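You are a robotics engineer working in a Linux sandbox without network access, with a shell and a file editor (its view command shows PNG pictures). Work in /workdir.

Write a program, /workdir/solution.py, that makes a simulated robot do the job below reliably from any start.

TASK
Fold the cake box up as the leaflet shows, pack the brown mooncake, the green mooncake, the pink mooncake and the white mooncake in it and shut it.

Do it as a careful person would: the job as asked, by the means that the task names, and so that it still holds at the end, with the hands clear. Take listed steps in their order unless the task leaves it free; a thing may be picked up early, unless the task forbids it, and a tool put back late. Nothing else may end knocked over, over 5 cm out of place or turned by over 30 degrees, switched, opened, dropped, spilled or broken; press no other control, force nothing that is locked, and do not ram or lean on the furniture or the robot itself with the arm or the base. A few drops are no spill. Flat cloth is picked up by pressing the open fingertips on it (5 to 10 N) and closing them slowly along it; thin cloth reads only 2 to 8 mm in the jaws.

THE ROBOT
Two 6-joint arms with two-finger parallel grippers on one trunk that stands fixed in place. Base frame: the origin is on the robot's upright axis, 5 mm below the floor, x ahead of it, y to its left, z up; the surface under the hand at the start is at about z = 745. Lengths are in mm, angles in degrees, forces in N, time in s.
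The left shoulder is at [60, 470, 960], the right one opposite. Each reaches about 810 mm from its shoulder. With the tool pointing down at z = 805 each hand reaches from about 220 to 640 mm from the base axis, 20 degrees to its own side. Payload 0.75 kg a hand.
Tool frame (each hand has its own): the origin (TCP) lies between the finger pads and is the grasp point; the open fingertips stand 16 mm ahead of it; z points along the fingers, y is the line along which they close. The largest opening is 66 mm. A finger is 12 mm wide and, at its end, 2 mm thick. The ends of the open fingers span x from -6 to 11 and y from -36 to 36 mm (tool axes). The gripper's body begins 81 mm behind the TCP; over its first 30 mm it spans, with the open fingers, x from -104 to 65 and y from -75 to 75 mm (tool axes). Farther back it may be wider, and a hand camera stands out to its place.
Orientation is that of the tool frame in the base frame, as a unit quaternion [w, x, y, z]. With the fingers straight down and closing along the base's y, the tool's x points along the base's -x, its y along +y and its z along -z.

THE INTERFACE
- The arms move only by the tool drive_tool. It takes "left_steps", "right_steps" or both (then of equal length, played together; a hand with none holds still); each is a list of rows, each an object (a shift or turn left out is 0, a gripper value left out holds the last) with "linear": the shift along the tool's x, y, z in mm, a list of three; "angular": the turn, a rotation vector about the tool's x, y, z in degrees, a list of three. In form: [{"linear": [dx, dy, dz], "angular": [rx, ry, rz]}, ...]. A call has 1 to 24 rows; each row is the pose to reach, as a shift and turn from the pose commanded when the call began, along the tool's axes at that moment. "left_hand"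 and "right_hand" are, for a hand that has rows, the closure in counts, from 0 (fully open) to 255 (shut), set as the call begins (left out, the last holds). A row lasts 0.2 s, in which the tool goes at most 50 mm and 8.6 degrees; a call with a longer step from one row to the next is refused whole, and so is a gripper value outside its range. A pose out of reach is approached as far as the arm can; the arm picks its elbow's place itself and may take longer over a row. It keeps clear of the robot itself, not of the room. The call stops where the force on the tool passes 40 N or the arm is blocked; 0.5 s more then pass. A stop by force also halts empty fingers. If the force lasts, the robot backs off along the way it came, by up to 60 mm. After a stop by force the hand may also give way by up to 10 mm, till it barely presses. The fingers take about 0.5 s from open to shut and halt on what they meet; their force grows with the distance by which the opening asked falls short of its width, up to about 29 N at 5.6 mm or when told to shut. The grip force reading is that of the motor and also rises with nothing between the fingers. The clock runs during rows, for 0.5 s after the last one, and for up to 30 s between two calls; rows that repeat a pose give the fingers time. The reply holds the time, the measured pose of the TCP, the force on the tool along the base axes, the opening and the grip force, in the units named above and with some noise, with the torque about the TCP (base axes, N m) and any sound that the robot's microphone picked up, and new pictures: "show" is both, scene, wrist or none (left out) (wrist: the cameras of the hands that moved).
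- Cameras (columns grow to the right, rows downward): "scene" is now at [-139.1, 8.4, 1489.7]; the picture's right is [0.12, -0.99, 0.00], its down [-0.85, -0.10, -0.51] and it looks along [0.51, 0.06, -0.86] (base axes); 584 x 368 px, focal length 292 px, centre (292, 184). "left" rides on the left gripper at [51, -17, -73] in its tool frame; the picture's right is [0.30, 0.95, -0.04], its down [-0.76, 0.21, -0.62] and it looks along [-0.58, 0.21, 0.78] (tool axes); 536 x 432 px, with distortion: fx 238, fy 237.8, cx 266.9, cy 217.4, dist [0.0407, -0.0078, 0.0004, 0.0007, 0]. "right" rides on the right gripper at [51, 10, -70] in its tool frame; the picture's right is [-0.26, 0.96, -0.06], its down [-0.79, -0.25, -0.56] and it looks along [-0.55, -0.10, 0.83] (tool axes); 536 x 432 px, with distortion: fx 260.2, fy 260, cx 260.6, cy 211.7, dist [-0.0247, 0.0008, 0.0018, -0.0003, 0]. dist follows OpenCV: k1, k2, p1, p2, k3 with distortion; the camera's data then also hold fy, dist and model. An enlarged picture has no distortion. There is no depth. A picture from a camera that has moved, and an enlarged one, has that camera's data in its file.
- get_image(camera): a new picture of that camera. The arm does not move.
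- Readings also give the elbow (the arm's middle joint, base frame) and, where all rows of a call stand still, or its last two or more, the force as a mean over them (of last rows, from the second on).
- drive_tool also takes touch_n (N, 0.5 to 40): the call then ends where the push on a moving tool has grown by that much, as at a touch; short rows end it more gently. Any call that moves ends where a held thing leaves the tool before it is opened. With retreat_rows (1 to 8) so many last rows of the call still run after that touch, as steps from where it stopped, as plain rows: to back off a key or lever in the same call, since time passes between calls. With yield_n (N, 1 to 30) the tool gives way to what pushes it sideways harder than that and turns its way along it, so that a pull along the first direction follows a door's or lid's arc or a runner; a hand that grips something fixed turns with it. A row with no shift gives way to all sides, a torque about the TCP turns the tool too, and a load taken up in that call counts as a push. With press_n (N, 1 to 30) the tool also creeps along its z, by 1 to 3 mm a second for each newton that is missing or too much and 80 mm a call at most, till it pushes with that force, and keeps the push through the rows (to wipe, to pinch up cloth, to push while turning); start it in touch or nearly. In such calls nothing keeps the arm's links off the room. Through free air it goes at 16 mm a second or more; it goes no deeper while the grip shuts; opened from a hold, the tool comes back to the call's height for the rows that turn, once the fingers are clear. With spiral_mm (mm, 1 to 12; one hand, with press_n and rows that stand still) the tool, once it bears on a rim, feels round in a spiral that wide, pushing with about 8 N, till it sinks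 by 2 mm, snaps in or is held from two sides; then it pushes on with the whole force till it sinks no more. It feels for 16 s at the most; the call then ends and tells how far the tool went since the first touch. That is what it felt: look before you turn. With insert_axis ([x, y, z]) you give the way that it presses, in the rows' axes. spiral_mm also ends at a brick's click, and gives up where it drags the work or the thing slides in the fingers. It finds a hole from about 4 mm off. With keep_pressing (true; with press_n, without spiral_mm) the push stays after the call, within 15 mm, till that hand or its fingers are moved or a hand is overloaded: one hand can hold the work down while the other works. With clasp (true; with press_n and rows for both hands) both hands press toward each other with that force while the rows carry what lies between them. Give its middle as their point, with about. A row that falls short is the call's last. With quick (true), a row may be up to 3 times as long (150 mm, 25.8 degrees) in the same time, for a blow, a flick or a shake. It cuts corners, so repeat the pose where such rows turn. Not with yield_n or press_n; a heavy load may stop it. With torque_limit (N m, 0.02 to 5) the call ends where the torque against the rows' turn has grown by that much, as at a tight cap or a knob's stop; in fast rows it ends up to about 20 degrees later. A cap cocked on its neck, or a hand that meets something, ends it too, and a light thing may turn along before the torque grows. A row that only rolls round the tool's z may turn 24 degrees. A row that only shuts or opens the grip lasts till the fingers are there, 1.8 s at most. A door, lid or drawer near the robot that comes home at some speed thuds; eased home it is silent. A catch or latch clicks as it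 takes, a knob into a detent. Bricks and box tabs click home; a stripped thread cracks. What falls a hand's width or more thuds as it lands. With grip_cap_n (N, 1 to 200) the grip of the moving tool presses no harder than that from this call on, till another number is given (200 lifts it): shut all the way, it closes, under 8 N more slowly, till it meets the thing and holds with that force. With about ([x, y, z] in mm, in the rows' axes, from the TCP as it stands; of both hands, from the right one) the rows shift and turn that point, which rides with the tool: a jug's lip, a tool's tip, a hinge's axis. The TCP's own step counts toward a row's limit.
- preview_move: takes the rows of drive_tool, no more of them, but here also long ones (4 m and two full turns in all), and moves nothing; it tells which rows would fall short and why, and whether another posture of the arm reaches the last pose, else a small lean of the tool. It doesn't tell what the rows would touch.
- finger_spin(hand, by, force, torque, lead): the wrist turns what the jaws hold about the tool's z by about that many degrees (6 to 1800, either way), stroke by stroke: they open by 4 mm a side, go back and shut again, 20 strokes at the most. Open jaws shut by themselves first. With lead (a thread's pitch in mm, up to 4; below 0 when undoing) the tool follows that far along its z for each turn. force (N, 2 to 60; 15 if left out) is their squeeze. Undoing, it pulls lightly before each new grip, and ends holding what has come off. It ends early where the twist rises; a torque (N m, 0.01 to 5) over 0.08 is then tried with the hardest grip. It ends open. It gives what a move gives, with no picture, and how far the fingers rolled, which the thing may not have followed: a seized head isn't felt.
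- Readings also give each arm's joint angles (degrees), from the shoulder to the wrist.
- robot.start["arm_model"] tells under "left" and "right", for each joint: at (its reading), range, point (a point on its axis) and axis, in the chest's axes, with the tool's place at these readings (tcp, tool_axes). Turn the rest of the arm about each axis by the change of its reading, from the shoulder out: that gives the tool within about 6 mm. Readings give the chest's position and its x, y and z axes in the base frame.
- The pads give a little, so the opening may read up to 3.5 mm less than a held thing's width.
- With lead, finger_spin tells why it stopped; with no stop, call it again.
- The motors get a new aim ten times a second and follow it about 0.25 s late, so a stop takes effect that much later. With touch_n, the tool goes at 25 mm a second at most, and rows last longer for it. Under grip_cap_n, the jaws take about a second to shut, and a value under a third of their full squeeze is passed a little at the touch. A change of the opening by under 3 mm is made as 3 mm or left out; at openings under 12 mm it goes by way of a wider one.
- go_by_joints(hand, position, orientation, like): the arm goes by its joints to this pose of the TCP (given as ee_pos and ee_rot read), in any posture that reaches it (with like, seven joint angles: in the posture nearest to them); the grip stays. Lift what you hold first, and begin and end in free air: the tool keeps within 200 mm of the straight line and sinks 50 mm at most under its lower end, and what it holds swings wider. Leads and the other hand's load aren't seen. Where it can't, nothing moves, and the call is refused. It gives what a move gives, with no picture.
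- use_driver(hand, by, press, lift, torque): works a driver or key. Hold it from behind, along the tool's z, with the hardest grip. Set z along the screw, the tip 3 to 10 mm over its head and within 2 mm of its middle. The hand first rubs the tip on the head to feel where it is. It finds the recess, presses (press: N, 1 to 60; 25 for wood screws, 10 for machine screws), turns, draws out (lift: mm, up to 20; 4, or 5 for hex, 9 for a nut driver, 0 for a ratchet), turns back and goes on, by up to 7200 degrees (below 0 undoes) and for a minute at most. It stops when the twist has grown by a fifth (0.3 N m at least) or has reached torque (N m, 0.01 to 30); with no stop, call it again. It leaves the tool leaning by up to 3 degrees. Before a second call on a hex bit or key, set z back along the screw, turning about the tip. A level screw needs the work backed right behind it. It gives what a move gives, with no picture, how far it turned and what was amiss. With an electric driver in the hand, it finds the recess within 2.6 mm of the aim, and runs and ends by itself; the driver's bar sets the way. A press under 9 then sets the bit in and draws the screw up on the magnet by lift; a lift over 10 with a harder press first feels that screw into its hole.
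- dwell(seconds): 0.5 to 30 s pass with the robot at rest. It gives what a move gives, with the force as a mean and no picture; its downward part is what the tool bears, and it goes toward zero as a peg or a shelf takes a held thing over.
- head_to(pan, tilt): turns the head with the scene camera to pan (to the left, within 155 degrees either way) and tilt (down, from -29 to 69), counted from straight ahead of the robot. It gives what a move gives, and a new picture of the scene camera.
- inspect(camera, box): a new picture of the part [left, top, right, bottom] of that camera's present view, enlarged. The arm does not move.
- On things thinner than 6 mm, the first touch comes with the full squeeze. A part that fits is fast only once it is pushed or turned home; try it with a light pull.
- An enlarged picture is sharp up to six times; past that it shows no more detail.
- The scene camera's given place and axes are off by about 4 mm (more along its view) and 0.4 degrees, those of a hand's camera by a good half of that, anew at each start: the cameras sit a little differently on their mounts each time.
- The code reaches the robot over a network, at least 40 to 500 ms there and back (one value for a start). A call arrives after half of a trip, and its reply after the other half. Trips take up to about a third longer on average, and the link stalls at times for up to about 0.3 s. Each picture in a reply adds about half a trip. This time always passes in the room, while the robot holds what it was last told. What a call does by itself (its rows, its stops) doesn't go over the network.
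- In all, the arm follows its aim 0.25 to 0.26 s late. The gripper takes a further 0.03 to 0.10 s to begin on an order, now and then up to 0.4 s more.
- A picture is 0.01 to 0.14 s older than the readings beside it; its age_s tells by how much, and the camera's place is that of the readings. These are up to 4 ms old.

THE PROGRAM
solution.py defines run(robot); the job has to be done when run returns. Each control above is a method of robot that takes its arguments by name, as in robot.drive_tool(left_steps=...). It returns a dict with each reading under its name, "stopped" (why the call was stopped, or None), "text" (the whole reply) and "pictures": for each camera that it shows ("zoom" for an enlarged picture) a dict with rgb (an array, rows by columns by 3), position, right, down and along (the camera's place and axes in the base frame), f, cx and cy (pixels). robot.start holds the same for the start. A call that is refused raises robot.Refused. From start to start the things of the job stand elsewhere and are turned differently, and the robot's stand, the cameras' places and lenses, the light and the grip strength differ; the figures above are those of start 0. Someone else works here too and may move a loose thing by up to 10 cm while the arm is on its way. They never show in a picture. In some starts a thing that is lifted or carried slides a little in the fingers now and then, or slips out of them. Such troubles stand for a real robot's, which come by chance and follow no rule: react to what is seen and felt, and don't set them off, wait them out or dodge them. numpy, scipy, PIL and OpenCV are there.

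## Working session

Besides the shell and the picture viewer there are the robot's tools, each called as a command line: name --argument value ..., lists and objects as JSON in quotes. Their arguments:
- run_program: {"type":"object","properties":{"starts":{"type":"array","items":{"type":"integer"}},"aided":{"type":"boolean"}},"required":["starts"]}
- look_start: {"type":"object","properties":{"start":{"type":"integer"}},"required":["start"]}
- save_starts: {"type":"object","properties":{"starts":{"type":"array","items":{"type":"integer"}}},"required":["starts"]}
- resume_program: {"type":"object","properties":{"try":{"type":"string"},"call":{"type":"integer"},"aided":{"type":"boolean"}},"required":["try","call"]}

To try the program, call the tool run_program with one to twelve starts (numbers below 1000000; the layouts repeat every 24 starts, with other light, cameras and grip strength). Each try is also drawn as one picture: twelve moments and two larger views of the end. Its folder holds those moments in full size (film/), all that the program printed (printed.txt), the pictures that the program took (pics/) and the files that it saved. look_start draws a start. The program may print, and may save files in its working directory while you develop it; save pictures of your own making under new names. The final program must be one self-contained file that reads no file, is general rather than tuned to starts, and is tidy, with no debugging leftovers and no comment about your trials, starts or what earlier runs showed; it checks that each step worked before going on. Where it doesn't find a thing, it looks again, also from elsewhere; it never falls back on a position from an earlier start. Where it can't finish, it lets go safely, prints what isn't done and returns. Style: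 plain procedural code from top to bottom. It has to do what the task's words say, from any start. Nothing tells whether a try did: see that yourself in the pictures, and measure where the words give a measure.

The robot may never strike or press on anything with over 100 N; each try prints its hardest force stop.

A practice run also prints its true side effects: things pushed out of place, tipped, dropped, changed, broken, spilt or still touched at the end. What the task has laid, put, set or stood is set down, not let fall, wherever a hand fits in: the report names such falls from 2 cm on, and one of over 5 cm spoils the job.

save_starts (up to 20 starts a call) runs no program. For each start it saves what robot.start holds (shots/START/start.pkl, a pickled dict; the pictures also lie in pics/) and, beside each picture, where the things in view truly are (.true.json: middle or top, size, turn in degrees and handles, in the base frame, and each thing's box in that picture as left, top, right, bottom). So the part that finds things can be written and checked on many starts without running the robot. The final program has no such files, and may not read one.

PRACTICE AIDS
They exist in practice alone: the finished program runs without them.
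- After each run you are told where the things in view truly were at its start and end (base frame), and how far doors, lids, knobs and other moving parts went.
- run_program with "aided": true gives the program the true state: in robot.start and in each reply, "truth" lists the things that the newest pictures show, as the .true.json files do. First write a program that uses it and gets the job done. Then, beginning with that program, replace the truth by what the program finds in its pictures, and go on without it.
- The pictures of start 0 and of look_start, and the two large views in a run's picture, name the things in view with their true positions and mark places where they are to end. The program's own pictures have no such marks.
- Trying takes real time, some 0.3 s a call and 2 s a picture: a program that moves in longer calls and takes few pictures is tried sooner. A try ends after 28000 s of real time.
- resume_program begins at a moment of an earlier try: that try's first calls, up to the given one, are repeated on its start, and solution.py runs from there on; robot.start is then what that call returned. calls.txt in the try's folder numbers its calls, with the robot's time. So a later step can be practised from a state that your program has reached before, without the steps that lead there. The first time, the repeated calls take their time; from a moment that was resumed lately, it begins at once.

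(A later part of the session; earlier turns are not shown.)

View /tmp/b.png

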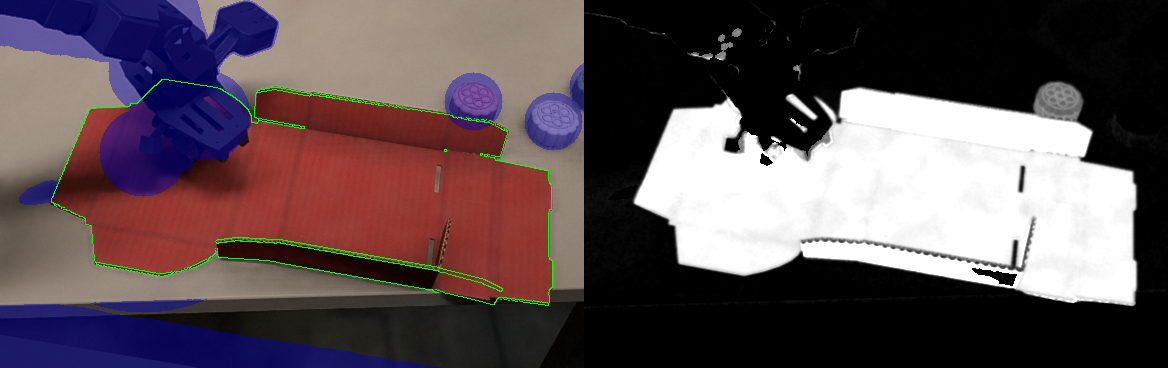

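```bash
cd /workdir && wc -l src/* && cat src/a_geom.py src/b_motion.py
```

```text
  203 src/a_geom.py
  237 src/b_motion.py
  157 src/c_vision.py
  368 src/d_look.py
  231 src/e_cakes.py
  455 src/f_fold.py
   40 src/g_run.py
 1691 total
"""Folds the roll-end cake box, packs the four mooncakes and shuts it.

Lengths are in mm, angles in degrees, forces in N. Poses are 4 x 4 matrices. The box frame has its origin
on the middle of the box's floor, with y toward the lid and z up. A hand's pose is that of the point
between its fingertips.
"""
from contextlib import suppress
from itertools import product

import cv2
import numpy as np
from scipy.optimize import least_squares, linear_sum_assignment
from scipy.spatial.distance import cdist
from scipy.spatial.transform import Rotation

X, Y, Z = np.eye(3)
HANDS = ("left", "right")
SIDE = {"left": 1, "right": -1}

# What the program knows of the robot and the work; run() fills it.
S = {}


# ---------------------------------------------------------------- geometry

def unit(v):
    return np.asarray(v, float) / np.linalg.norm(v)


def sin(a):
    return np.sin(np.radians(a))


def cos(a):
    return np.cos(np.radians(a))


def bearing(x, y):
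    return np.degrees(np.arctan2(y, x))


def rot(axis, angle):
    return cv2.Rodrigues(unit(axis) * np.radians(angle))[0]


def pose(R, p):
    T = np.eye(4)
    T[:3, :3], T[:3, 3] = R, p
    return T


def shift(p):
    return pose(np.eye(3), p)


def inv(T):
    return np.linalg.inv(T)


def at(T, points):
    return np.asarray(points, float) @ T[:3, :3].T + T[:3, 3]


def twist(v):
    """The pose of a shift v[:3] and a rotation vector v[3:]."""
    return pose(cv2.Rodrigues(np.radians(v[3:]))[0], v[:3])


def untwist(T):
    return np.r_[T[:3, 3], Rotation.from_matrix(T[:3, :3]).as_rotvec(degrees=True)]


def between(A, B, u):
    return A @ twist(u * untwist(inv(A) @ B))


def apart(A, B):
    """Distance and angle between two poses."""
    return np.linalg.norm(untwist(inv(A) @ B).reshape(2, 3), axis=1)


def level(x, y, z, turn):
    return pose(rot(Z, turn), [x, y, z])


def heading(T):
    return bearing(T[0, 0], T[1, 0])


# ---------------------------------------------------------------- the box

def mirrored(half):
    return half + [(-x, y) for x, y in reversed(half)]


def box_panels():
    """Each panel's parent, a point of its crease, the direction away from the crease, and its flat outline."""
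    rows = {
        "floor": (None, (0, 0), Y, mirrored([(86.5, -76.6), (86.5, 76.6)])),
        "front wall": ("floor", (0, -76.6), -Y, mirrored([(88.5, -127.5), (88.5, -76.6)])),
        "wall top": ("front wall", (0, -127.5), -Y, mirrored([(84, -134.3), (84.4, -127.5)])),
        "inner wall": ("wall top", (0, -134.3), -Y, mirrored(
            [(29.7, -183.5), (32.7, -186.5), (63, -186.5), (66, -183.5), (81, -183.5), (84, -134.3)])),
        "back wall": ("floor", (0, 76.6), Y, mirrored([(86.7, 76.6), (86.7, 127.5)])),
        "lid": ("back wall", (0, 127.5), Y, mirrored([(82.6, 127.5), (82.6, 271)])),
        "lid flap": ("lid", (0, 271), Y, mirrored([(77, 271), (65.3, 313)])),
    }
    side = [(86.5, -73.1), (138, -73.1), (138, 73.1), (86.5, 73.1)]
    ear = [(136, 73.1), (136, 112.5), (126, 132.5), (90.3, 132.5), (90.3, 73.1)]
    wing = [(82.1, 135), (91, 136.5), (99, 141.5), (108, 151), (117, 164.5), (125.3, 181), (125.3, 247), (82.1, 265)]
    for name, s in (("left", -1), ("right", 1)):
        rows[name + " side"] = ("floor", (86.5 * s, 0), s * X, np.multiply(side, (s, 1)))
        rows[name + " wing"] = ("lid", (82.1 * s, 214), s * X, np.multiply(wing, (s, 1)))
        for end, t in ((" front ear", -1), (" back ear", 1)):
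            rows[name + end] = (name + " side", (86.5 * s, 73.1 * t), t * Y, np.multiply(ear, (s, t)))
    panels = {}
    for name, (parent, crease, out, outline) in rows.items():
        outline = np.array(outline, np.float32)
        if cv2.contourArea(outline, True) < 0:
            outline = outline[::-1].copy()
        panels[name] = {"parent": parent, "crease": np.r_[crease, -CARD / 2], "out": out, "outline": outline}
    return panels


CARD = 3
PANELS = box_panels()


def on_blank(p):
    return any(cv2.pointPolygonTest(q["outline"], (float(p[0]), float(p[1])), False) >= 0 for q in PANELS.values())


def panel_edges(name):
    """The ends and the outward normal of each edge of a flat panel."""
    corners = np.pad(PANELS[name]["outline"].astype(float), ((0, 0), (0, 1)))
    return [(a, b, unit(np.cross(b - a, Z))) for a, b in zip(corners, np.roll(corners, -1, 0))]


def panel_faces(name):
    """The corners, normal and redness of each face of a flat panel; cut edges are not red."""
    edges = panel_edges(name)
    top = np.array([a for a, _, _ in edges])
    rims = [(np.array([a, b, b - CARD * Z, a - CARD * Z]), n, 1 if on_blank((a + b + n) / 2) else .45)
            for a, b, n in edges]
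    return rims + [(top, Z, 1), (top - CARD * Z, -Z, 1)]


FACES = {name: panel_faces(name) for name in PANELS}


def folded(name, angles):
    """The motion that takes a panel from the flat blank to its place at these fold angles."""
    panel = PANELS[name]
    if panel["parent"] is None:
        return np.eye(4)
    R = rot([panel["out"][1], -panel["out"][0], 0], angles[name])
    return folded(panel["parent"], angles) @ pose(R, panel["crease"] - R @ panel["crease"])


# ---------------------------------------------------------------- the arms

TIP = shift([2.5, 0, 16])
DOWN = np.diag([-1., 1, -1])


def shoulder(hand):
    return np.array([60., 470 * SIDE[hand], 960])


def span(hand, p):
    """How far a point of the base frame lies from the hand's shoulder, seen from above."""
    return np.hypot(*(p - shoulder(hand))[:2])


def forward(hand, q):
    """The tool's pose, the elbow and the wrist at six joint angles."""
    s = SIDE[hand]
    upper = rot(Z, -s * q[0]) @ rot(Y, q[1])
    fore = upper @ rot(Y, q[2] - 90)
    R = fore @ rot(X, -s * q[3]) @ rot(Y, q[4]) @ rot(X, -s * q[5]) @ rot(Y, 90)
    elbow = shoulder(hand) + upper @ [59.55, 0, 300]
    wrist = elbow + 300 * fore[:, 0]
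    return pose(R, wrist + 199.7 * R[:, 2]), elbow, wrist


def joints_for(hand, T):
    """The six joint angles for a tool pose; beyond reach, those of the stretched arm."""
    s = SIDE[hand]
    w = at(T, [0, 0, -199.7]) - shoulder(hand)
    a, b = 305.85, 300
    d = min(np.linalg.norm(w), a + b - 1e-3)
    swing, rise = bearing(w[0], w[1]), bearing(np.hypot(w[0], w[1]), w[2])
    upper = 78.773 - rise - np.degrees(np.arccos((a * a + d * d - b * b) / (2 * a * d)))
    fore = np.degrees(np.arccos((b * b + d * d - a * a) / (2 * b * d))) - rise
    M = (rot(Z, swing) @ rot(Y, fore)).T @ T[:3, :3] @ rot(Y, -90)
    return np.array([-s * swing, upper, fore + 90 - upper, -s * bearing(-M[2, 0], M[1, 0]),
                     np.degrees(np.arccos(np.clip(M[0, 0], -1, 1))), -s * bearing(M[0, 2], M[0, 1])])


def tool(azimuth, tilt, roll=0):
    """The fingers pointing down, tipped toward an azimuth and rolled about themselves."""
    return rot(Z, azimuth) @ rot(Y, -tilt) @ DOWN @ rot(Z, roll)


# ---------------------------------------------------------------- moving

# Stiffness of the joints, in N m a radian.
STIFFNESS = np.array([65, 255, 240, 78, 37, 10.4])
JOINT_RANGE = [-174, -100, 8, -174, -104, -174], [174, 69.5, 175, 174, 125, 174]


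def read_pose(hand):
    w, x, y, z = S["reply"][hand + "_ee_rot"]
    return pose(Rotation.from_quat([x, y, z, w]).as_matrix(), S["reply"][hand + "_ee_pos"])


def read_joints(hand):
    """The joint angles, finer than they are reported."""
    T = read_pose(hand)
    T[:3, :3] = between(T, forward(hand, np.delete(S["reply"][hand + "_joint angles"], 2))[0], .5)[:3, :3]
    return joints_for(hand, T)


def opening(hand):
    return S["reply"][hand + "_finger_gap"]


def stand(hand, errors):
    """How the arm as a whole sits off its nominal place."""
    return shift(shoulder(hand)) @ twist(errors[6:12]) @ shift(-shoulder(hand))


def true_pose(hand, q, errors):
    """The tool's pose at these joint readings, given the errors of the joints, the stand and the camera."""
    return stand(hand, errors) @ forward(hand, q + errors[:6])[0]


def readings_for(hand, T):
    """The joint readings at which the fingertips truly take a pose in the box frame."""
    errors = S["errors"][hand]
    return joints_for(hand, inv(stand(hand, errors)) @ S["box"] @ T @ inv(TIP)) - errors[:6]


def reachable(hand, T):
    """Whether the fingertips can take a pose in the box frame with a margin at every joint."""
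    q = readings_for(hand, T)
    within = np.all(q > [-100, -30, 36, -85, 17 + abs(q[3]) / 8, -165]) and np.all(q < [100, 68, 140, 85, 121, 165])
    return within and forward(hand, q)[2][0] > 200


def here(hand):
    return inv(S["box"]) @ true_pose(hand, read_joints(hand), S["errors"][hand]) @ TIP


def slack(hand, q):
    """The least and the most by which each joint rests off its command, from weight and friction."""
    T, elbow, wrist = forward(hand, q)
    e, f, t = np.diff([shoulder(hand), elbow, wrist, T[:3, 3]], axis=0) @ rot(Z, -SIDE[hand] * q[0])[:, 0]
    return (np.array([-.31, -.05 + .0013 * e + .0007 * f, .08, -.1, -.05 + .0015 * t, -.28]),
            np.array([.31, .2 + .005 * e + .0026 * f + .001 * t, .62 + .0013 * f, .1, .18 + .0015 * t, .22]))


def give(hand, q, force):
    """How far the joints give when the fingertips push with this force."""
    p = np.array([at(forward(hand, q + e)[0], TIP[:3, 3]) for e in np.eye(7, 6) * .01])
    return np.degrees((p[:6] - p[6]) / np.radians(.01) / 1000 @ force / STIFFNESS)


def subdivide(ways, mm, deg):
    """Splits the hands' equally long lists of poses into steps of at most mm and deg, without the first pose."""
    steps = {hand: [] for hand in ways}
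    for legs in zip(*(zip(way, way[1:]) for way in ways.values())):
        count = int(max(np.max(apart(A, B) / (mm, deg)) for A, B in legs)) + 1
        for hand, (A, B) in zip(ways, legs):
            steps[hand] += [between(A, B, (k + 1) / count) for k in range(count)]
    return steps


def padded(ways):
    count = max(len(way) for way in ways.values())
    return {hand: way + way[-1:] * (count - len(way)) for hand, way in ways.items()}


def drive(commands, gaps, rest, **options):
    """Plays tool poses in the base frame and rest rows after them; returns why it was stopped, or None."""
    rows = subdivide(padded({hand: [S["command"][hand]] + way for hand, way in commands.items()}), 48, 8.4)
    rows = {hand: way + way[-1:] * rest for hand, way in rows.items()}
    for hand, gap in gaps.items():
        options[hand + "_hand"] = round(255 * (1 - float(np.clip(gap / 66, 0, 1))))
    for first in range(0, max(map(len, rows.values())), 24):
        for hand, way in rows.items():
            steps = [untwist(inv(S["command"][hand]) @ T).tolist() for T in way[first:first + 24]]
            options[hand + "_steps"] = [{"linear": v[:3], "angular": v[3:]} for v in steps]
        reply = S["reply"] = S["robot"].drive_tool(**options)
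        S["command"].update({hand: way[first:first + 24][-1] for hand, way in rows.items()})
        S["clicks"] += reply["text"].count("click")
        if reply["stopped"] or "out of reach" in reply["text"]:
            return reply["stopped"] or "a pose was out of reach"
    return None


def commands_for(hand, way, force):
    """The commands that make the soft arm follow a way in the box frame and come to push with this force."""
    before = S["push"][hand]
    ramp = int(np.linalg.norm(force - before) / 4.01) + 1
    last = read_joints(hand)
    low, high = slack(hand, last)
    lag = np.clip((high - last + joints_for(hand, S["command"][hand])) / (high - low), 0, 1)
    commands = []
    for k, T in enumerate(way + way[-1:] * (ramp - len(way))):
        q = readings_for(hand, T)
        lag, last = np.clip(lag + (q - last) / .15, 0, 1), q
        low, high = slack(hand, q)
        lead = give(hand, q, S["box"][:3, :3] @ (before + (force - before) * min(1, (k + 1) / ramp)))
        q = q + lead - high + np.clip(lag + lead / .3, 0, 1) * (high - low)
        commands.append(forward(hand, np.clip(q, *JOINT_RANGE))[0])
    S["aim"][hand], S["push"][hand] = S["box"] @ way[-1], force
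    return commands


def move_both(ways, gaps=None, forces=None, mm=30, deg=6, rest=0, loaded=False, **options):
    """Moves the hands through lists of poses in the box frame, by at most mm and deg a row.

    A stop raises RuntimeError. The exception is card that slides out of the jaws, as it is meant to in folding:
    then both hands take up their aims and forces again.
    """
    steps = subdivide(padded({hand: [here(hand)] + way for hand, way in ways.items()}), mm, deg) if ways else {}
    commands = {hand: [S["command"][hand]] for hand in gaps or {}}
    for hand, way in steps.items():
        commands[hand] = commands_for(hand, way, (forces or {}).get(hand, 0 * Z))
    for _ in range(4):
        stop = drive(commands, gaps or {}, rest, **options)
        if stop is None:
            return
        forces, S["push"] = S["push"], {hand: 0 * Z for hand in HANDS}
        for hand in HANDS:
            q = read_joints(hand)
            S["command"][hand] = forward(hand, q - np.mean(slack(hand, q), 0))[0]
            S["adrift"].add(hand)
        if loaded or "left the tool" not in stop:
            break
        steps = subdivide({hand: [here(hand), inv(S["box"]) @ S["aim"][hand]] for hand in HANDS}, min(mm, 10), deg)
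        commands = {hand: commands_for(hand, steps[hand], forces[hand]) for hand in HANDS}
    raise RuntimeError(stop)


def move(hand, *way, gap=None, press=0, **options):
    """Moves one hand through poses in the box frame, pressing down with so many newtons."""
    move_both({hand: list(way)} if way else {}, None if gap is None else {hand: gap}, {hand: -press * Z}, **options)


def swing(hand, T, **options):
    """Goes to a pose through free air, with every joint turning evenly."""
    errors = S["errors"][hand]
    way = np.linspace(read_joints(hand), readings_for(hand, T), 7)[1:]
    move(hand, *(inv(S["box"]) @ true_pose(hand, q, errors) @ TIP for q in way), mm=45, deg=8, **options)


def jump(hand, T):
    """Sends the tool to a pose in the base frame outright, so that its command is known exactly."""
    x, y, z, w = Rotation.from_matrix(T[:3, :3]).as_quat().tolist()
    S["reply"] = S["robot"].go_by_joints(hand=hand, position=T[:3, 3].tolist(), orientation=[w, x, y, z],
                                         like=np.insert(joints_for(hand, T), 2, 0).tolist())
    S["command"][hand], S["aim"][hand], S["push"][hand] = T, S["box"] @ here(hand), 0 * Z
    S["adrift"].discard(hand)


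def rise(hand, height=90, **options):
    """Lifts the fingertips clear of the box. After a stop, this is where the hand's command is set anew."""
    T = here(hand)
    if T[2, 3] < height - 5:
        move(hand, shift((height - T[2, 3]) * Z) @ T, **options)
    if hand in S["adrift"]:
        jump(hand, shift(10 * Z) @ read_pose(hand))


def aside(hand):
    return pose(DOWN, [300, 560 * SIDE[hand], 980])


def safe_height():
    return max(120, box_points(S["angles"])[:, 2].max() + 30)


def park(*hands):
    """Takes the hands out of the scene camera's view, first away from each other."""
    for hand in hands:
        if apart(here("left"), here("right"))[0] < 250:
            T = shift(max(65 - here(hand)[2, 3], 0) * Z) @ here(hand)
            move(hand, T, shift([0, 170 * SIDE[hand], max(safe_height() - T[2, 3], 0)]) @ T)
        rise(hand, safe_height())
        T = inv(S["box"]) @ aside(hand) @ TIP
        if apart(here(hand), T)[0] > 40:
            swing(hand, T)


def wait(seconds):
    S["reply"] = S["robot"].dwell(seconds=seconds)
    S["clicks"] += S["reply"]["text"].count("click")


def let_go(hand):
    """Eases the jaws open and draws the hand back from whatever it touches."""
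    T = here(hand)
    for back, wider in ((6, 6), (45, 20)) if T[2, 3] < 100 else ():
        with suppress(RuntimeError):
            move(hand, T @ shift(-back * Z), gap=opening(hand) + wider, mm=10)


def attempt(hands, skill, *arguments):
    """Runs a skill and tells whether it ran through; if not, these hands let go, so that it can be tried again."""
    try:
        skill(*arguments)
        return True
    except RuntimeError:
        for hand in hands:
            let_go(hand)
        return False


def facing(hand, p):
    """The direction from the hand's shoulder to a point, as an azimuth in the box frame."""
    return bearing(*(np.asarray(p) - at(inv(S["box"]), shoulder(hand)))[:2])


def astride(hand, p, direction):
    """The fingers pointing down at a point and closing along a direction, with the lesser roll of the wrist."""
    choices = [tool(bearing(*direction[:2]) + turn, 0) for turn in (-90, 90)]
    return min(choices, key=lambda R: abs(readings_for(hand, pose(R, p))[5]))


def leaned(hand, T):
    """The pose with the hand leaning toward its shoulder, as far as the arm needs to reach it."""
    axis = rot(Z, facing(hand, T[:3, 3])) @ -Y
    for angle in np.arange(0, 60, .5):
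        U = pose(rot(axis, angle) @ T[:3, :3], T[:3, 3])
        if readings_for(hand, U)[2] > 46:
            break
    return U
```

```bash
cd /workdir && cat src/c_vision.py src/d_look.py
```

```text
# ---------------------------------------------------------------- seeing the box

def stated_pose(picture):
    u, _, vt = np.linalg.svd(np.stack([picture["right"], picture["down"], picture["along"]], 1))
    return pose(u @ vt, picture["position"])


def pixels(picture, C, points):
    """Where points lie in a picture taken from the camera pose C."""
    d = (np.asarray(points, float) - C[:3, 3]) @ C[:3, :3]
    z = np.maximum(d[..., 2], 1)
    x, y = d[..., 0] / z, d[..., 1] / z
    if picture.get("dist") is not None:
        k1, k2, p1, p2, k3 = picture["dist"]
        r = np.minimum(x * x + y * y, 3.5)
        g = 1 + r * (k1 + r * (k2 + r * k3))
        x, y = x * g + 2 * p1 * x * y + p2 * (r + 2 * x * x), y * g + p1 * (r + 2 * y * y) + 2 * p2 * x * y
    uv = [picture["cx"] - .5 + picture["f"] * x, picture["cy"] - .5 + picture.get("fy", picture["f"]) * y]
    return np.clip(np.stack(uv, -1), -5000, 5000)


def sample(image, uv):
    return cv2.remap(image.astype(np.float32), uv.astype(np.float32), None, cv2.INTER_LINEAR)


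def blur(image, sigma):
    return cv2.GaussianBlur(image, (0, 0), sigma)


def disc(radius):
    return cv2.getStructuringElement(cv2.MORPH_ELLIPSE, (2 * radius + 1, 2 * radius + 1))


def redness(picture):
    """How much each pixel looks like the card (0 to 1), and where the dark robot is not in the way."""
    red, green = (blur(picture["rgb"][..., k].astype(np.float32) + 1, .7) for k in (0, 1))
    table = green >= np.percentile(green, 80)
    red, green = red / np.median(red[table]), green / np.median(green[table])
    card = np.clip((1 - green / red) / .58, 0, 1)
    dark = cv2.erode(np.float32(blur(red, 1) < np.where(blur(card, 1) < .5, .4, .12)), disc(2))
    return card * (1 - dark), 1 - cv2.dilate(dark, disc(5))


def draw_box(picture, C, angles):
    """The redness and the shade that a camera at C, in the box frame, would see of the box at these fold angles."""
    height, width = picture["rgb"].shape[:2]
    nearness = np.zeros((2 * height, 2 * width), np.float32)
    image = np.dstack([nearness, nearness])
    f, centre = 2 * picture["f"], 2 * np.array([picture["cx"], picture["cy"]]) - .5
    for name, faces in FACES.items():
        T = inv(C) @ folded(name, angles)
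        for corners, normal, value in faces:
            p, n = at(T, corners), T[:3, :3] @ normal
            if n @ p[0] > -10:
                continue
            uv = centre + f * p[:, :2] / p[:, 2:]
            u0, v0 = np.maximum(uv.min(0), 0).astype(int)
            u1, v1 = np.minimum(uv.max(0) + 2, nearness.shape[::-1]).astype(int)
            if u1 <= u0 or v1 <= v0:
                continue
            face = np.zeros((v1 - v0, u1 - u0), np.uint8)
            cv2.fillPoly(face, [np.round((uv - (u0, v0)) * 16).astype(np.int32)], 1, shift=4)
            n = n / (n @ p[0])
            near = np.add.outer(np.float32(n[1] * (np.arange(v0, v1) - centre[1]) / f + n[2]),
                                np.float32(n[0] * (np.arange(u0, u1) - centre[0]) / f)) * face
            shade = value * min(.4 - .4 * C[2, :3] @ n, .55)
            image[v0:v1, u0:u1][near > nearness[v0:v1, u0:u1]] = value, shade
            np.maximum(nearness[v0:v1, u0:u1], near, out=nearness[v0:v1, u0:u1])
    return cv2.resize(image, (width, height), interpolation=cv2.INTER_AREA)


def fit_box(picture, C, hidden, B, angles, search):
    """Fits the box's place and fold angles to a scene picture; search maps panels to the range of angles to try.

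    Returns the pose, the angles and the share of the box's area that the fit leaves unexplained.
    """
    card, clear = redness(picture)[0], np.float32(~hidden)
    card = np.minimum(card / np.median(np.r_[card[card > .5], 1]), 1)
    red = blur(picture["rgb"][..., 0].astype(np.float32), .7)
    shade = .8 * card * np.clip(1 - red / np.percentile(np.r_[red[card > .7], 255], 75), 0, 1)
    seen, names = np.float32(np.dstack([card, shade])), list(search)
    x = np.array([B[0, 3], B[1, 3], heading(B)] + [angles[name] for name in names], float)
    steps = np.array([1, 1, .3] + [.5 if name in ("back wall", "lid") else 1.5 for name in names])

    def drawn(x):
        return draw_box(picture, inv(level(x[0], x[1], B[2, 3], x[2])) @ C, {**angles, **dict(zip(names, x[3:]))})

    def misfit(x, scale):
        d = (drawn(x) - seen) * clear[..., None]
        return blur(cv2.resize(d, None, fx=1 / scale, fy=1 / scale, interpolation=cv2.INTER_AREA), 1).ravel()

    def refine(x, count, scale):
        d = np.diag(steps * scale * .7)[:count]
        J = np.stack([misfit(x + e, scale) - misfit(x - e, scale) for e in d]) / 2
        H = J @ J.T + .3 / scale * np.eye(count)
        for _ in range(4):
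            x = x - np.clip(np.linalg.solve(H, J @ misfit(x, scale)), -2, 2) @ d
        return x

    for scale in (16, 6, 2):
        for name, (low, high) in search.items():
            alone = np.r_[0, 0, 0, [other == name for other in names]]
            beyond = np.r_[0, 0, 0, [other in search and PANELS[other]["parent"] == name for other in names]]
            for change in np.unique([alone, alone - beyond], axis=0)[::-1]:
                tried = [x + (angle - x @ alone) * change for angle in np.linspace(low, high, int(high - low) // 4 + 2)]
                x = min(tried, key=lambda x: np.sum(misfit(x, 1) ** 2))
        x = refine(x, 3, scale)
    for scale in (2, 1):
        x = refine(x, len(x), scale)
    box = drawn(x)[..., 0] * clear
    unexplained = np.sum((np.abs(box - card) > .5) * cv2.dilate(box, disc(8)) * clear) / (box.sum() + 1)
    return level(x[0], x[1], B[2, 3], x[2]), {**angles, **dict(zip(names, x[3:]))}, unexplained


def fit_camera(picture, C, angles, reach):
    """Fits a camera's pose in the box frame to the edges of the panels that lie flat, searched within reach pixels.

    Returns the pose and the weights of its errors, or None if too few edges are seen.
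    """
    points = [(a + (b - a) * u, n) for name in PANELS if np.allclose(folded(name, angles), np.eye(4))
              for a, b, n in panel_edges(name) for u in np.arange(2, np.linalg.norm(b - a) - 1, 4) / np.linalg.norm(b - a)]
    points, normals = np.array([(p, n) for p, n in points if not on_blank(p + 5 * n)]).transpose(1, 0, 2)
    card, clear = redness(picture)
    layers = np.dstack([picture["rgb"][..., 0].astype(float) - picture["rgb"][..., 1], card, clear])
    v = np.zeros(6)
    for width in np.r_[np.geomspace(reach, 3, 7), 3]:
        uv = pixels(picture, C @ twist(v), points)
        along = pixels(picture, C @ twist(v), points + np.cross(Z, normals)) - uv
        along /= np.linalg.norm(along, axis=1, keepdims=True) + 1e-9
        across = along[:, ::-1] * (-1, 1)
        t = np.arange(-width - 3, width + 3.1, .5)
        line = uv[:, None] + t[:, None] * across[:, None]
        tone, red, free = sum(sample(layers, line + k * along[:, None]) for k in (-1, 0, 1)).transpose(2, 0, 1) / 3
        t, drop = t[6:-6], tone[:, 4:-8] - tone[:, 8:-4]
        score = drop * (red[:, :-12] > .6) * (red[:, 12:] < .45) * (free[:, :-12] + free[:, 12:] > 1.99)
        score *= 1 - .5 * np.abs(t) / width
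        k, i = np.arange(len(uv)), np.clip(score.argmax(1), 1, len(t) - 2)
        before, peak, after = drop[k, i - 1], drop[k, i], drop[k, i + 1]
        offset = t[i] + .25 * np.clip((before - after) / np.minimum(before - 2 * peak + after, -1e-3), -2, 2)
        found = score[k, i] > 8
        if found.sum() < 25:
            return None
        edge = (uv + offset[:, None] * across)[found]
        prior = np.diag([15.] * 3 + [4.] * 3) ** 2
        for _ in range(4):
            r = [np.sum((pixels(picture, C @ twist(v + e), points[found]) - edge) * across[found], 1)
                 for e in np.eye(7, 6) * .01]
            J, r = (r[:6] - r[6]) / .01, r[6]
            weight = 1 / (1 + (5 * r / width) ** 2) * (3 / width) ** 2
            H = (J * weight) @ J.T + inv(prior)
            v = v - np.linalg.solve(H, J @ (weight * r) + inv(prior) @ v)
    if np.median(np.abs(r)) > .6:
        return None
    play = np.diag([.3] * 3 + [.1] * 3) * (picture.get("dist") is not None)
    return C @ twist(v), np.linalg.cholesky(inv(inv(H) + play ** 2)).T


def zoom(points):
    """An enlarged scene picture that holds these points of the base frame."""
    uv = pixels(S["scene"], stated_pose(S["scene"]), points)
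    size = np.array(S["scene"]["rgb"].shape[1::-1])
    half = size * np.clip(np.max(np.ptp(uv, axis=0) / size), 1 / 6, 1) / 2
    middle = np.clip((uv.min(0) + uv.max(0)) / 2, half, size - half)
    box = np.r_[middle - half, middle + half].round().astype(int).tolist()
    return S["robot"].inspect(camera="scene", box=box)["pictures"]["zoom"]


def camera(name, q, errors):
    """The true pose of the scene camera, or of a hand's camera at the joint readings q."""
    if name == "scene":
        return S["mount"][name] @ twist(errors[name])
    return true_pose(name, q, errors[name]) @ S["mount"][name] @ twist(errors[name][12:])


def box_points(angles):
    """Points along the edges of all panels, in the box frame."""
    return np.vstack([at(folded(name, angles), np.linspace(a, b, int(np.linalg.norm(b - a) / 10) + 2)[1:])
                      for name in PANELS for a, b, _ in panel_edges(name)])


def plane(xs, ys, z):
    return np.stack([*np.meshgrid(xs, ys), np.full((len(ys), len(xs)), z)], -1)


def note_box(B):
    """Notes that the box has come to a pose, and the cakes in it along with it."""
    for name, p in S["cakes"].items():
        if np.all(np.abs(cake_at(name)[:2]) < (80, 70)):
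            S["cakes"][name] = at(B @ inv(S["box"]), p)
    S["box"] = B


def locate(picture, C, angles):
    """Finds roughly where the box lies, folded at these angles, in a whole scene picture; tells whether it did."""
    card, clear = redness(picture)
    middle, eye = S["box"][:3, 3], C[:3, 3]
    points = plane(np.arange(-100, 1100, 6), np.arange(-800, 1000, 6), middle[2])
    evidence = sample((card - .5) * clear, pixels(picture, C, points))
    matches = []
    for turn in heading(S["box"]) + (np.arange(-45, 46, 3) if any(angles.values()) else np.arange(-180, 180, 3)):
        shape = np.zeros((111, 111), np.float32)
        for name, faces in FACES.items():
            rays = at(level(*middle, turn) @ folded(name, angles), faces[-1][0]) - eye
            outline = eye + rays * (middle[2] - eye[2]) / rays[:, 2:] - middle
            cv2.fillPoly(shape, [np.int32(outline[:, :2] / 6 + 55.5)], 1)
        _, score, _, (i, j) = cv2.minMaxLoc(cv2.filter2D(evidence, -1, shape / shape.sum()))
        matches.append((score, *points[j, i], turn))
    found = max(matches)[0] > (.12 if angles["back wall"] else .25)
    if found:
        note_box(level(*max(matches)[1:]))
    return found


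def hiding(picture, C):
    """Where the robot and the cakes may hide the box in a scene picture; near the robot, all that is dark may."""
    links = []
    for hand in HANDS:
        T, elbow, wrist = forward(hand, read_joints(hand))
        links.extend(np.linspace([shoulder(hand), elbow, wrist], [elbow, wrist, at(T, -110 * Z)], 12).reshape(-1, 3))
        links.extend([*at(T, [(0, -40, -96), (0, 40, -96)]), at(T @ S["mount"][hand], -12 * Z)])

    def covered(balls):
        mask = np.zeros(picture["rgb"].shape[:2], np.uint8)
        for p, radius in balls:
            size = radius * picture["f"] / max(at(inv(C), p)[2], 100)
            cv2.circle(mask, pixels(picture, C, p).astype(int), int(size), 1, -1)
        return mask > 0
    behind_chest = [((100, y, S["box"][2, 3]), 140) for y in range(-600, 900, 30)]
    near = covered([(p, 150) for p in links] + behind_chest) & (redness(picture)[1] == 0)
    return near | covered([(p, 42) for p in links] + [(p - 10 * Z, 32) for p in S["cakes"].values()])


def look(search=None):
    """Measures where the box is and how it is folded; search maps panels to the range their angle may be in.

    If that doesn't explain the picture, the box is sought on the whole table, and then at any fold angles.
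    """
    search, C, lost = search or {}, camera("scene", None, S["errors"]), False
    anyhow = {name: (-24, 112) for name, angle in S["angles"].items() if angle or name in search}
    for ranges, share in ((search, .5), (search, .2), (search, .9), (anyhow | search, .5), (search | anyhow, .5)):
        expected = S["angles"] | {name: low + share * (high - low) for name, (low, high) in search.items()}
        if lost:
            locate(S["robot"].get_image(camera="scene")["pictures"]["scene"], C, expected)
        picture = zoom(at(S["box"], 1.15 * np.r_[box_points(expected), [[110, 0, 60], [-110, 0, 0]]]))
        B, angles, S["misfit"] = fit_box(picture, C, hiding(picture, C), S["box"], expected, ranges)
        moved, lost = apart(B, S["box"])[0], S["misfit"] > (.12 if ranges is search else .07)
        if not lost:
            note_box(B)
            if moved < 30:
                S["angles"] = angles
                return picture
    raise RuntimeError("the box doesn't look as it should")


def find_blank():
    """Turns the head till it sees the flat blank."""
    for pan, tilt in ((10, 52), (25, 52), (-10, 52)):
        S["reply"] = S["robot"].head_to(pan=pan, tilt=tilt)
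        S["scene"] = S["reply"]["pictures"]["scene"]
        S["mount"]["scene"] = stated_pose(S["scene"])
        if locate(S["scene"], S["mount"]["scene"], S["angles"]):
            return
    raise RuntimeError("the flat blank isn't to be seen")


# ---------------------------------------------------------------- calibration

# Likely errors of an arm (joints, stand, camera) and of the scene camera.
ARM_ERRORS = [1.2, .6, .6, 3, 2, 3] + [5, 2.5, 2, .25, .25, .01] + [2, 2, 3.5, .25, .25, .25]
SCENE_ERRORS = [4, 4, 7, .4, .4, .4]


def viewpoints(hand, count):
    """Varied poses above the blank, in the base frame, from which the hand's camera sees it."""
    chance = np.random.default_rng(len(S["views"]))
    eye = inv(TIP) @ S["mount"][hand]
    middle, poses = at(S["box"], [0, 60 * SIDE[hand] - 40, 0]), []
    for k in range(20000):
        R = rot([*chance.normal(size=2), 0], chance.uniform(0, 35)) @ tool(-50 * SIDE[hand], 10, chance.uniform(-160, 160))
        sight = R @ eye[:3, 2]
        p = middle + chance.normal(size=3) * (50, 50, 0) - sight * chance.uniform(180, 320 + .03 * k) - R @ eye[:3, 3]
        clear = p[2] > S["box"][2, 3] + 70 and 300 < p[0] < S["box"][0, 3] + 60
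        if clear and sight[2] < -.45 and reachable(hand, inv(S["box"]) @ pose(R, p)):
            poses.append(pose(R, p))
        if len(poses) == count:
            break
    return sorted(poses, key=lambda T: joints_for(hand, T @ inv(TIP))[5])


def calibrate(reach):
    """Shows the flat blank to all three cameras, and fits their errors and the arms' to all views so far."""
    views, places = S["views"], S["places"]
    pictures = [("scene", None, look())]
    for hand in HANDS:
        rise(hand, 100)
        for T in viewpoints(hand, 10):
            swing(hand, inv(S["box"]) @ T, gap=66, rest=1, show="wrist")
            pictures.append((hand, read_joints(hand), S["reply"]["pictures"][hand]))
        park(hand)
        if not places:
            mounts = [untwist(inv(S["mount"][hand]) @ inv(forward(hand, q)[0]) @ stated_pose(picture))
                      for name, q, picture in pictures if name == hand]
            S["mount"][hand] = S["mount"][hand] @ twist(np.mean(mounts, 0))
    before = S["box"]
    pictures.append(("scene", None, look()))
    if apart(before, S["box"])[0] > 4:
        return False
    for name, q, picture in pictures:
        if name != "scene":
            q = (q + joints_for(name, stated_pose(picture) @ inv(S["mount"][name]))) / 2
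        fit = fit_camera(picture, inv(S["box"]) @ camera(name, q, S["errors"]), S["angles"], reach)
        fit = fit and fit_camera(picture, fit[0], S["angles"], 4)
        if fit:
            views.append((name, q, len(places), *fit))
    places.append([*S["box"][:2, 3], heading(S["box"])])
    spread = np.array(2 * ARM_ERRORS + SCENE_ERRORS)

    def unpack(x):
        boxes = [level(u, v, x[42], turn) for u, v, turn in x[43:].reshape(-1, 3)]
        return {"left": x[:18], "right": x[18:36], "scene": x[36:42]}, boxes

    def misses(x):
        errors, boxes = unpack(x)
        return np.concatenate([x[:42] / spread] + [weights @ untwist(inv(boxes[k] @ C) @ camera(name, q, errors))
                                                   for name, q, k, C, weights in views])

    guess = np.r_[S["errors"]["left"], S["errors"]["right"], S["errors"]["scene"], S["box"][2, 3], np.ravel(places)]
    S["errors"], boxes = unpack(least_squares(misses, guess, loss="soft_l1", x_scale="jac", ftol=1e-5).x)
    S["box"] = boxes[-1]
    return all(sum(view[0] == name for view in views) >= least for name, least in (("left", 6), ("right", 6), ("scene", 1)))


# ---------------------------------------------------------------- seeing the table and the cakes

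# The cakes' colours, as the logarithms of red over green and blue over green against the table's.
CAKES = {"brown": (.75, -.6), "green": (-.2, -.55), "pink": (.45, .1), "white": (.03, -.03)}
CAKE_TOP = 23
TABLE_X, TABLE_Y = np.arange(150, 850, 2), np.arange(-560, 700, 2)


def directions(image, grain):
    """The doubled direction of an image's edges, as two layers, where they stand out from the grain."""
    ways = np.atleast_3d((np.gradient(image, axis=1) + 1j * np.gradient(image, axis=0)) ** 2).mean(2)
    return np.float32(np.dstack([ways.real, ways.imag]) / (abs(ways)[..., None] + grain ** 2) + .01)


def match(image, pattern):
    return cv2.matchTemplate(image, pattern, cv2.TM_CCORR_NORMED)


def flower(radius, turn):
    """The pattern pressed into a mooncake's top, at a pixel a millimetre: its dark lines, and their directions."""
    k = (np.arange(-22, 23) + 1j * np.arange(-22, 23)[:, None]) / radius
    rings = [(0, .76), (0, .14)] + [(.43 * np.exp(1j * np.radians(turn + a)), .2) for a in range(0, 360, 60)]
    near = np.array([np.exp(-(abs(k - c) - r) ** 2 * radius ** 2 / 2.7) for c, r in rings], np.float32)
    ways = sum(line * np.exp(2j * np.angle(k - c)) for line, (c, _) in zip(near, rings))
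    lines, ways = -near.max(0), np.float32(np.dstack([ways.real, ways.imag]))
    return lines - blur(lines, 2), ways - blur(ways, 4)


FLOWERS = [flower(radius, turn) for radius in (22.5, 24, 25.5, 27) for turn in range(0, 60, 10)]


def find_flowers(picture, C, low, high):
    """The mooncakes' tops between two corners in the base frame, as pairs of a score and a point."""
    z = S["box"][2, 3] + CAKE_TOP
    uv = pixels(picture, C, plane(np.arange(low[0], high[0], 2) + .75, np.arange(low[1], high[1], 2) + .75, z))
    uv = cv2.resize(np.float32(uv), None, fx=4, fy=4)
    grey = np.log(picture["rgb"].mean(2) + 20)
    ways = blur(directions(blur(sample(grey - blur(grey, 2.5), uv), .6), .005), 1.6)[::2, ::2].copy()
    grey = blur(sample(grey, uv), .6)
    lines = np.tanh((blur(grey, 1) - blur(grey, 4))[::2, ::2] / .06) + np.float32(.01)
    # Close up, in the hand's shadow, the pattern shows as relief more than as dark lines.
    relief = .4 if picture.get("dist") is None else .75
    score, found = 0, []
    for dark, edges in FLOWERS:
        score = np.maximum(score, (1 - relief) * match(lines, dark) + relief * match(ways, edges))
    while score.max() > .26:
        _, best, _, (i, j) = cv2.minMaxLoc(score)
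        found.append((best, np.array([low[0] + i + 22, low[1] + j + 22, z])))
        cv2.circle(score, (i, j), 40, 0, -1)
    return found


def map_table(pictures, C):
    """Finds the bare part of the table, and its outline, in scene pictures; returns the tones against the table's."""
    points = plane(TABLE_X, TABLE_Y, S["box"][2, 3] - CARD)
    top = np.zeros(points.shape[:2] + (5,), np.float32)
    for picture in pictures:
        uv = pixels(picture, C, points)
        seen = sample(np.ones(picture["rgb"].shape[:2]), uv) > .999
        top[seen] = np.dstack([sample(blur(picture["rgb"].astype(np.float32), .7), uv),
                               sample(np.dstack(redness(picture)), uv)])[seen]
    tone = blur(np.log(top[..., :3] + 20), 1)
    smooth = np.linalg.norm(np.gradient(tone, axis=(0, 1)), axis=0).max(2) < .022
    count, patches = cv2.connectedComponents(cv2.erode(np.uint8(smooth & (top[..., 3] < .4)), disc(8)))
    beside = (np.linalg.norm(points - S["box"][:3, 3], axis=2) < 330) & (top[..., 4] > .5) & (patches > 0)
    beside &= np.ptp(tone - np.median(tone[beside], 0), axis=2) < .12
    S["bare"] = cv2.dilate(np.uint8(np.bincount(patches[beside], minlength=count)[patches] > 1500), disc(8))
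    S["table"] = hull(np.r_[S["table"], points[S["bare"] > 0, :2]])
    return tone - np.median(tone[S["bare"] > 0], 0)


def add_cakes(cakes, picture, C):
    """Adds a picture's cakes to a list of scores, points and colours; keeps the four best that lie apart."""
    tone = np.dstack([np.log(picture["rgb"] + 20.), np.ones(picture["rgb"].shape[:2])])
    points = plane(TABLE_X, TABLE_Y, S["box"][2, 3])
    table = sample(tone, pixels(picture, C, points))
    seen = (S["bare"] > 0) & (table[..., 3] > .999)
    if not seen.any():
        return cakes
    for score, p in find_flowers(picture, C, points[seen].min(0) - 60, points[seen].max(0) + 60):
        top = sample(tone, pixels(picture, C, p + plane(np.arange(-12, 13), np.arange(-12, 13), 0)))
        red, green, blue, unseen = top.mean((0, 1)) - np.median(table[seen], 0)
        if inside(S["table"], p) > -30 and unseen > -.001:
            cakes.append((score, p, np.array([red - green, blue - green])))
    best = []
    for cake in sorted(cakes, key=lambda cake: -cake[0]):
        if all(np.linalg.norm(cake[1] - other[1]) > 38 for other in best):
            best.append(cake)
    return best[:4]


def cake_pattern(picture, C, p, normal, radius):
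    """The doubled directions of the edges around p in a picture, if a cake's top faces along normal there."""
    spokes = np.array([rot(normal, a) @ unit(np.cross(normal, [.1, .2, 1])) for a in range(0, 360, 10)])
    rings = [p + radius * (size * spokes + height * normal) for size, height in ((.94, -.52), (.94, .3), (.76, .53))]
    base, neck, top = pixels(picture, C, rings) - pixels(picture, C, p) + 45.5
    sight = unit(C[:3, 3] - p)
    lines = [(a, b, .15, 2) for a, b, out in zip(base, neck, spokes) if out @ sight > .1]
    for curve in (hull(np.r_[base, neck, top]), top if normal @ sight > 0 else base):
        lines += [(a, b, 1, 1) for a, b in zip(curve, np.roll(curve, 1, 0))]
    pattern = np.zeros((91, 91, 2), np.float32)
    for a, b, weight, width in lines:
        turn = 2 * bearing(*np.float64(b - a))
        cv2.line(pattern, np.int32(a), np.int32(b), (-weight * cos(turn), -weight * sin(turn)), width)
    return blur(pattern, 1.2)


def fit_cake(picture, C, p):
    """Fits a cake that lies on either face or on its rim near p; returns a score, its middle and its top's normal."""
    scale = np.linalg.norm(p - C[:3, 3]) / picture["f"]
    small = {key: picture[key] * scale for key in ("f", "cx", "cy")}
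    ways = blur(directions(blur(np.log(np.float32(picture["rgb"]) + 60), 1), .008), .9 / scale)
    uv = pixels(small, C, p) + .5
    ways = sample(ways, (uv + plane(np.arange(-70, 71), np.arange(-70, 71), 0)[..., :2]) / scale - .5)
    fits = []
    for normal, radius in product([Z, -Z] + [rot(Z, a) @ X for a in range(0, 360, 12)], (22.5, 24, 25.5, 27)):
        _, score, _, where = cv2.minMaxLoc(match(ways, cake_pattern(small, C, p, normal, radius)))
        ray = C[:3, :3] @ np.r_[(uv + where - 25 - (small["cx"], small["cy"])) / small["f"], 1]
        z = S["box"][2, 3] - 2 + radius * (.97 - .44 * abs(normal[2]))
        fits.append((score, C[:3, 3] + ray * (z - C[2, 3]) / ray[2], normal))
    return max(fits, key=lambda fit: fit[0])


def seek_tumbled(name, tone, C):
    """Seeks a cake that shows no flower, or may have fallen, by a close look at each patch of its colour."""
    unlike = np.linalg.norm(tone[..., ::2] - tone[..., 1:2] - CAKES[name], axis=2)
    like = np.exp(-(unlike / .22) ** 2) * (tone[..., 0] > -.7) * (1 - S["bare"])
    like = blur(like, 5) - .7 * blur(like, 16)
    points = plane(TABLE_X, TABLE_Y, S["box"][2, 3] - CARD)
    fits = []
    while like.max() > .12 and len(fits) < 10:
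        _, _, _, (i, j) = cv2.minMaxLoc(like)
        cv2.circle(like, (i, j), 20, 0, -1)
        if inside(S["table"], points[j, i]) > 5:
            fits.append(fit_cake(zoom([points[j, i]]), C, points[j, i]))
    others = [p for other, p in S["cakes"].items() if other != name]
    fits = [fit for fit in fits if all(np.hypot(*(fit[1] - p)[:2]) > 25 for p in others)]
    score, p, normal = max(fits, key=lambda fit: fit[0], default=(0, Z, Z))
    if score > .36 and not (name in S["cakes"] and normal[2]):
        S["cakes"][name] = p
        if normal[2] < 1:
            S["tipped"][name] = normal


def name_cakes(cakes):
    unlike = [[np.linalg.norm(cake[2] - colour) for colour in CAKES.values()] for cake in cakes]
    return {list(CAKES)[j]: cakes[i][1] for i, j in zip(*linear_sum_assignment(np.reshape(unlike, (-1, 4))))}


def survey():
    """With the arms aside, finds the box, the table and the cakes; the hands' cameras seek those that are missing."""
    park(*HANDS)
    look()
    C, z = camera("scene", None, S["errors"]), S["box"][2, 3]
    pictures = [zoom([(x, y, z) for x in (230, 780) for y in ys]) for ys in ((130, 650), (-440, 200))]
    tone = map_table(pictures, C)
    cakes = []
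    for picture in pictures:
        cakes = add_cakes(cakes, picture, C)
    for y, x in product((-160, -420, 100, 360), (490, 230)):
        if len(cakes) < len(CAKES):
            cakes = add_cakes(cakes, zoom(plane((x, x + 290), (y, y + 290), z).reshape(-1, 3)), C)
    S["cakes"], S["tipped"] = name_cakes(cakes), {}
    for name in CAKES:
        if name not in S["cakes"] or name in S["loose"]:
            seek_tumbled(name, tone, C)
    for hand in reversed(HANDS):
        for x, y in ((500, 380), (500, 100), (330, 60), (330, 340)):
            if len(S["cakes"]) < len(CAKES):
                T = pose(tool(0, -10), [x, y * SIDE[hand], z + safe_height() + 20])
                swing(hand, inv(S["box"]) @ T, gap=66, rest=1, show="wrist")
                cakes = add_cakes(cakes, S["reply"]["pictures"][hand], camera(hand, read_joints(hand), S["errors"]))
                S["cakes"] = name_cakes(cakes) | S["cakes"]
        park(hand)


def hull(points):
    return cv2.convexHull(np.float32(points[:, :2]))[:, 0]


def inside(outline, p):
    """How far a point lies inside an outline; negative outside."""
    return cv2.pointPolygonTest(outline, (float(p[0]), float(p[1])), True)


def table_edge(x, y, direction):
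    """Where one leaves the table on going from a point in a direction."""
    p = np.array([x, y, 0.])
    while inside(S["table"], p) > 0:
        p += 2 * direction
    return p
```

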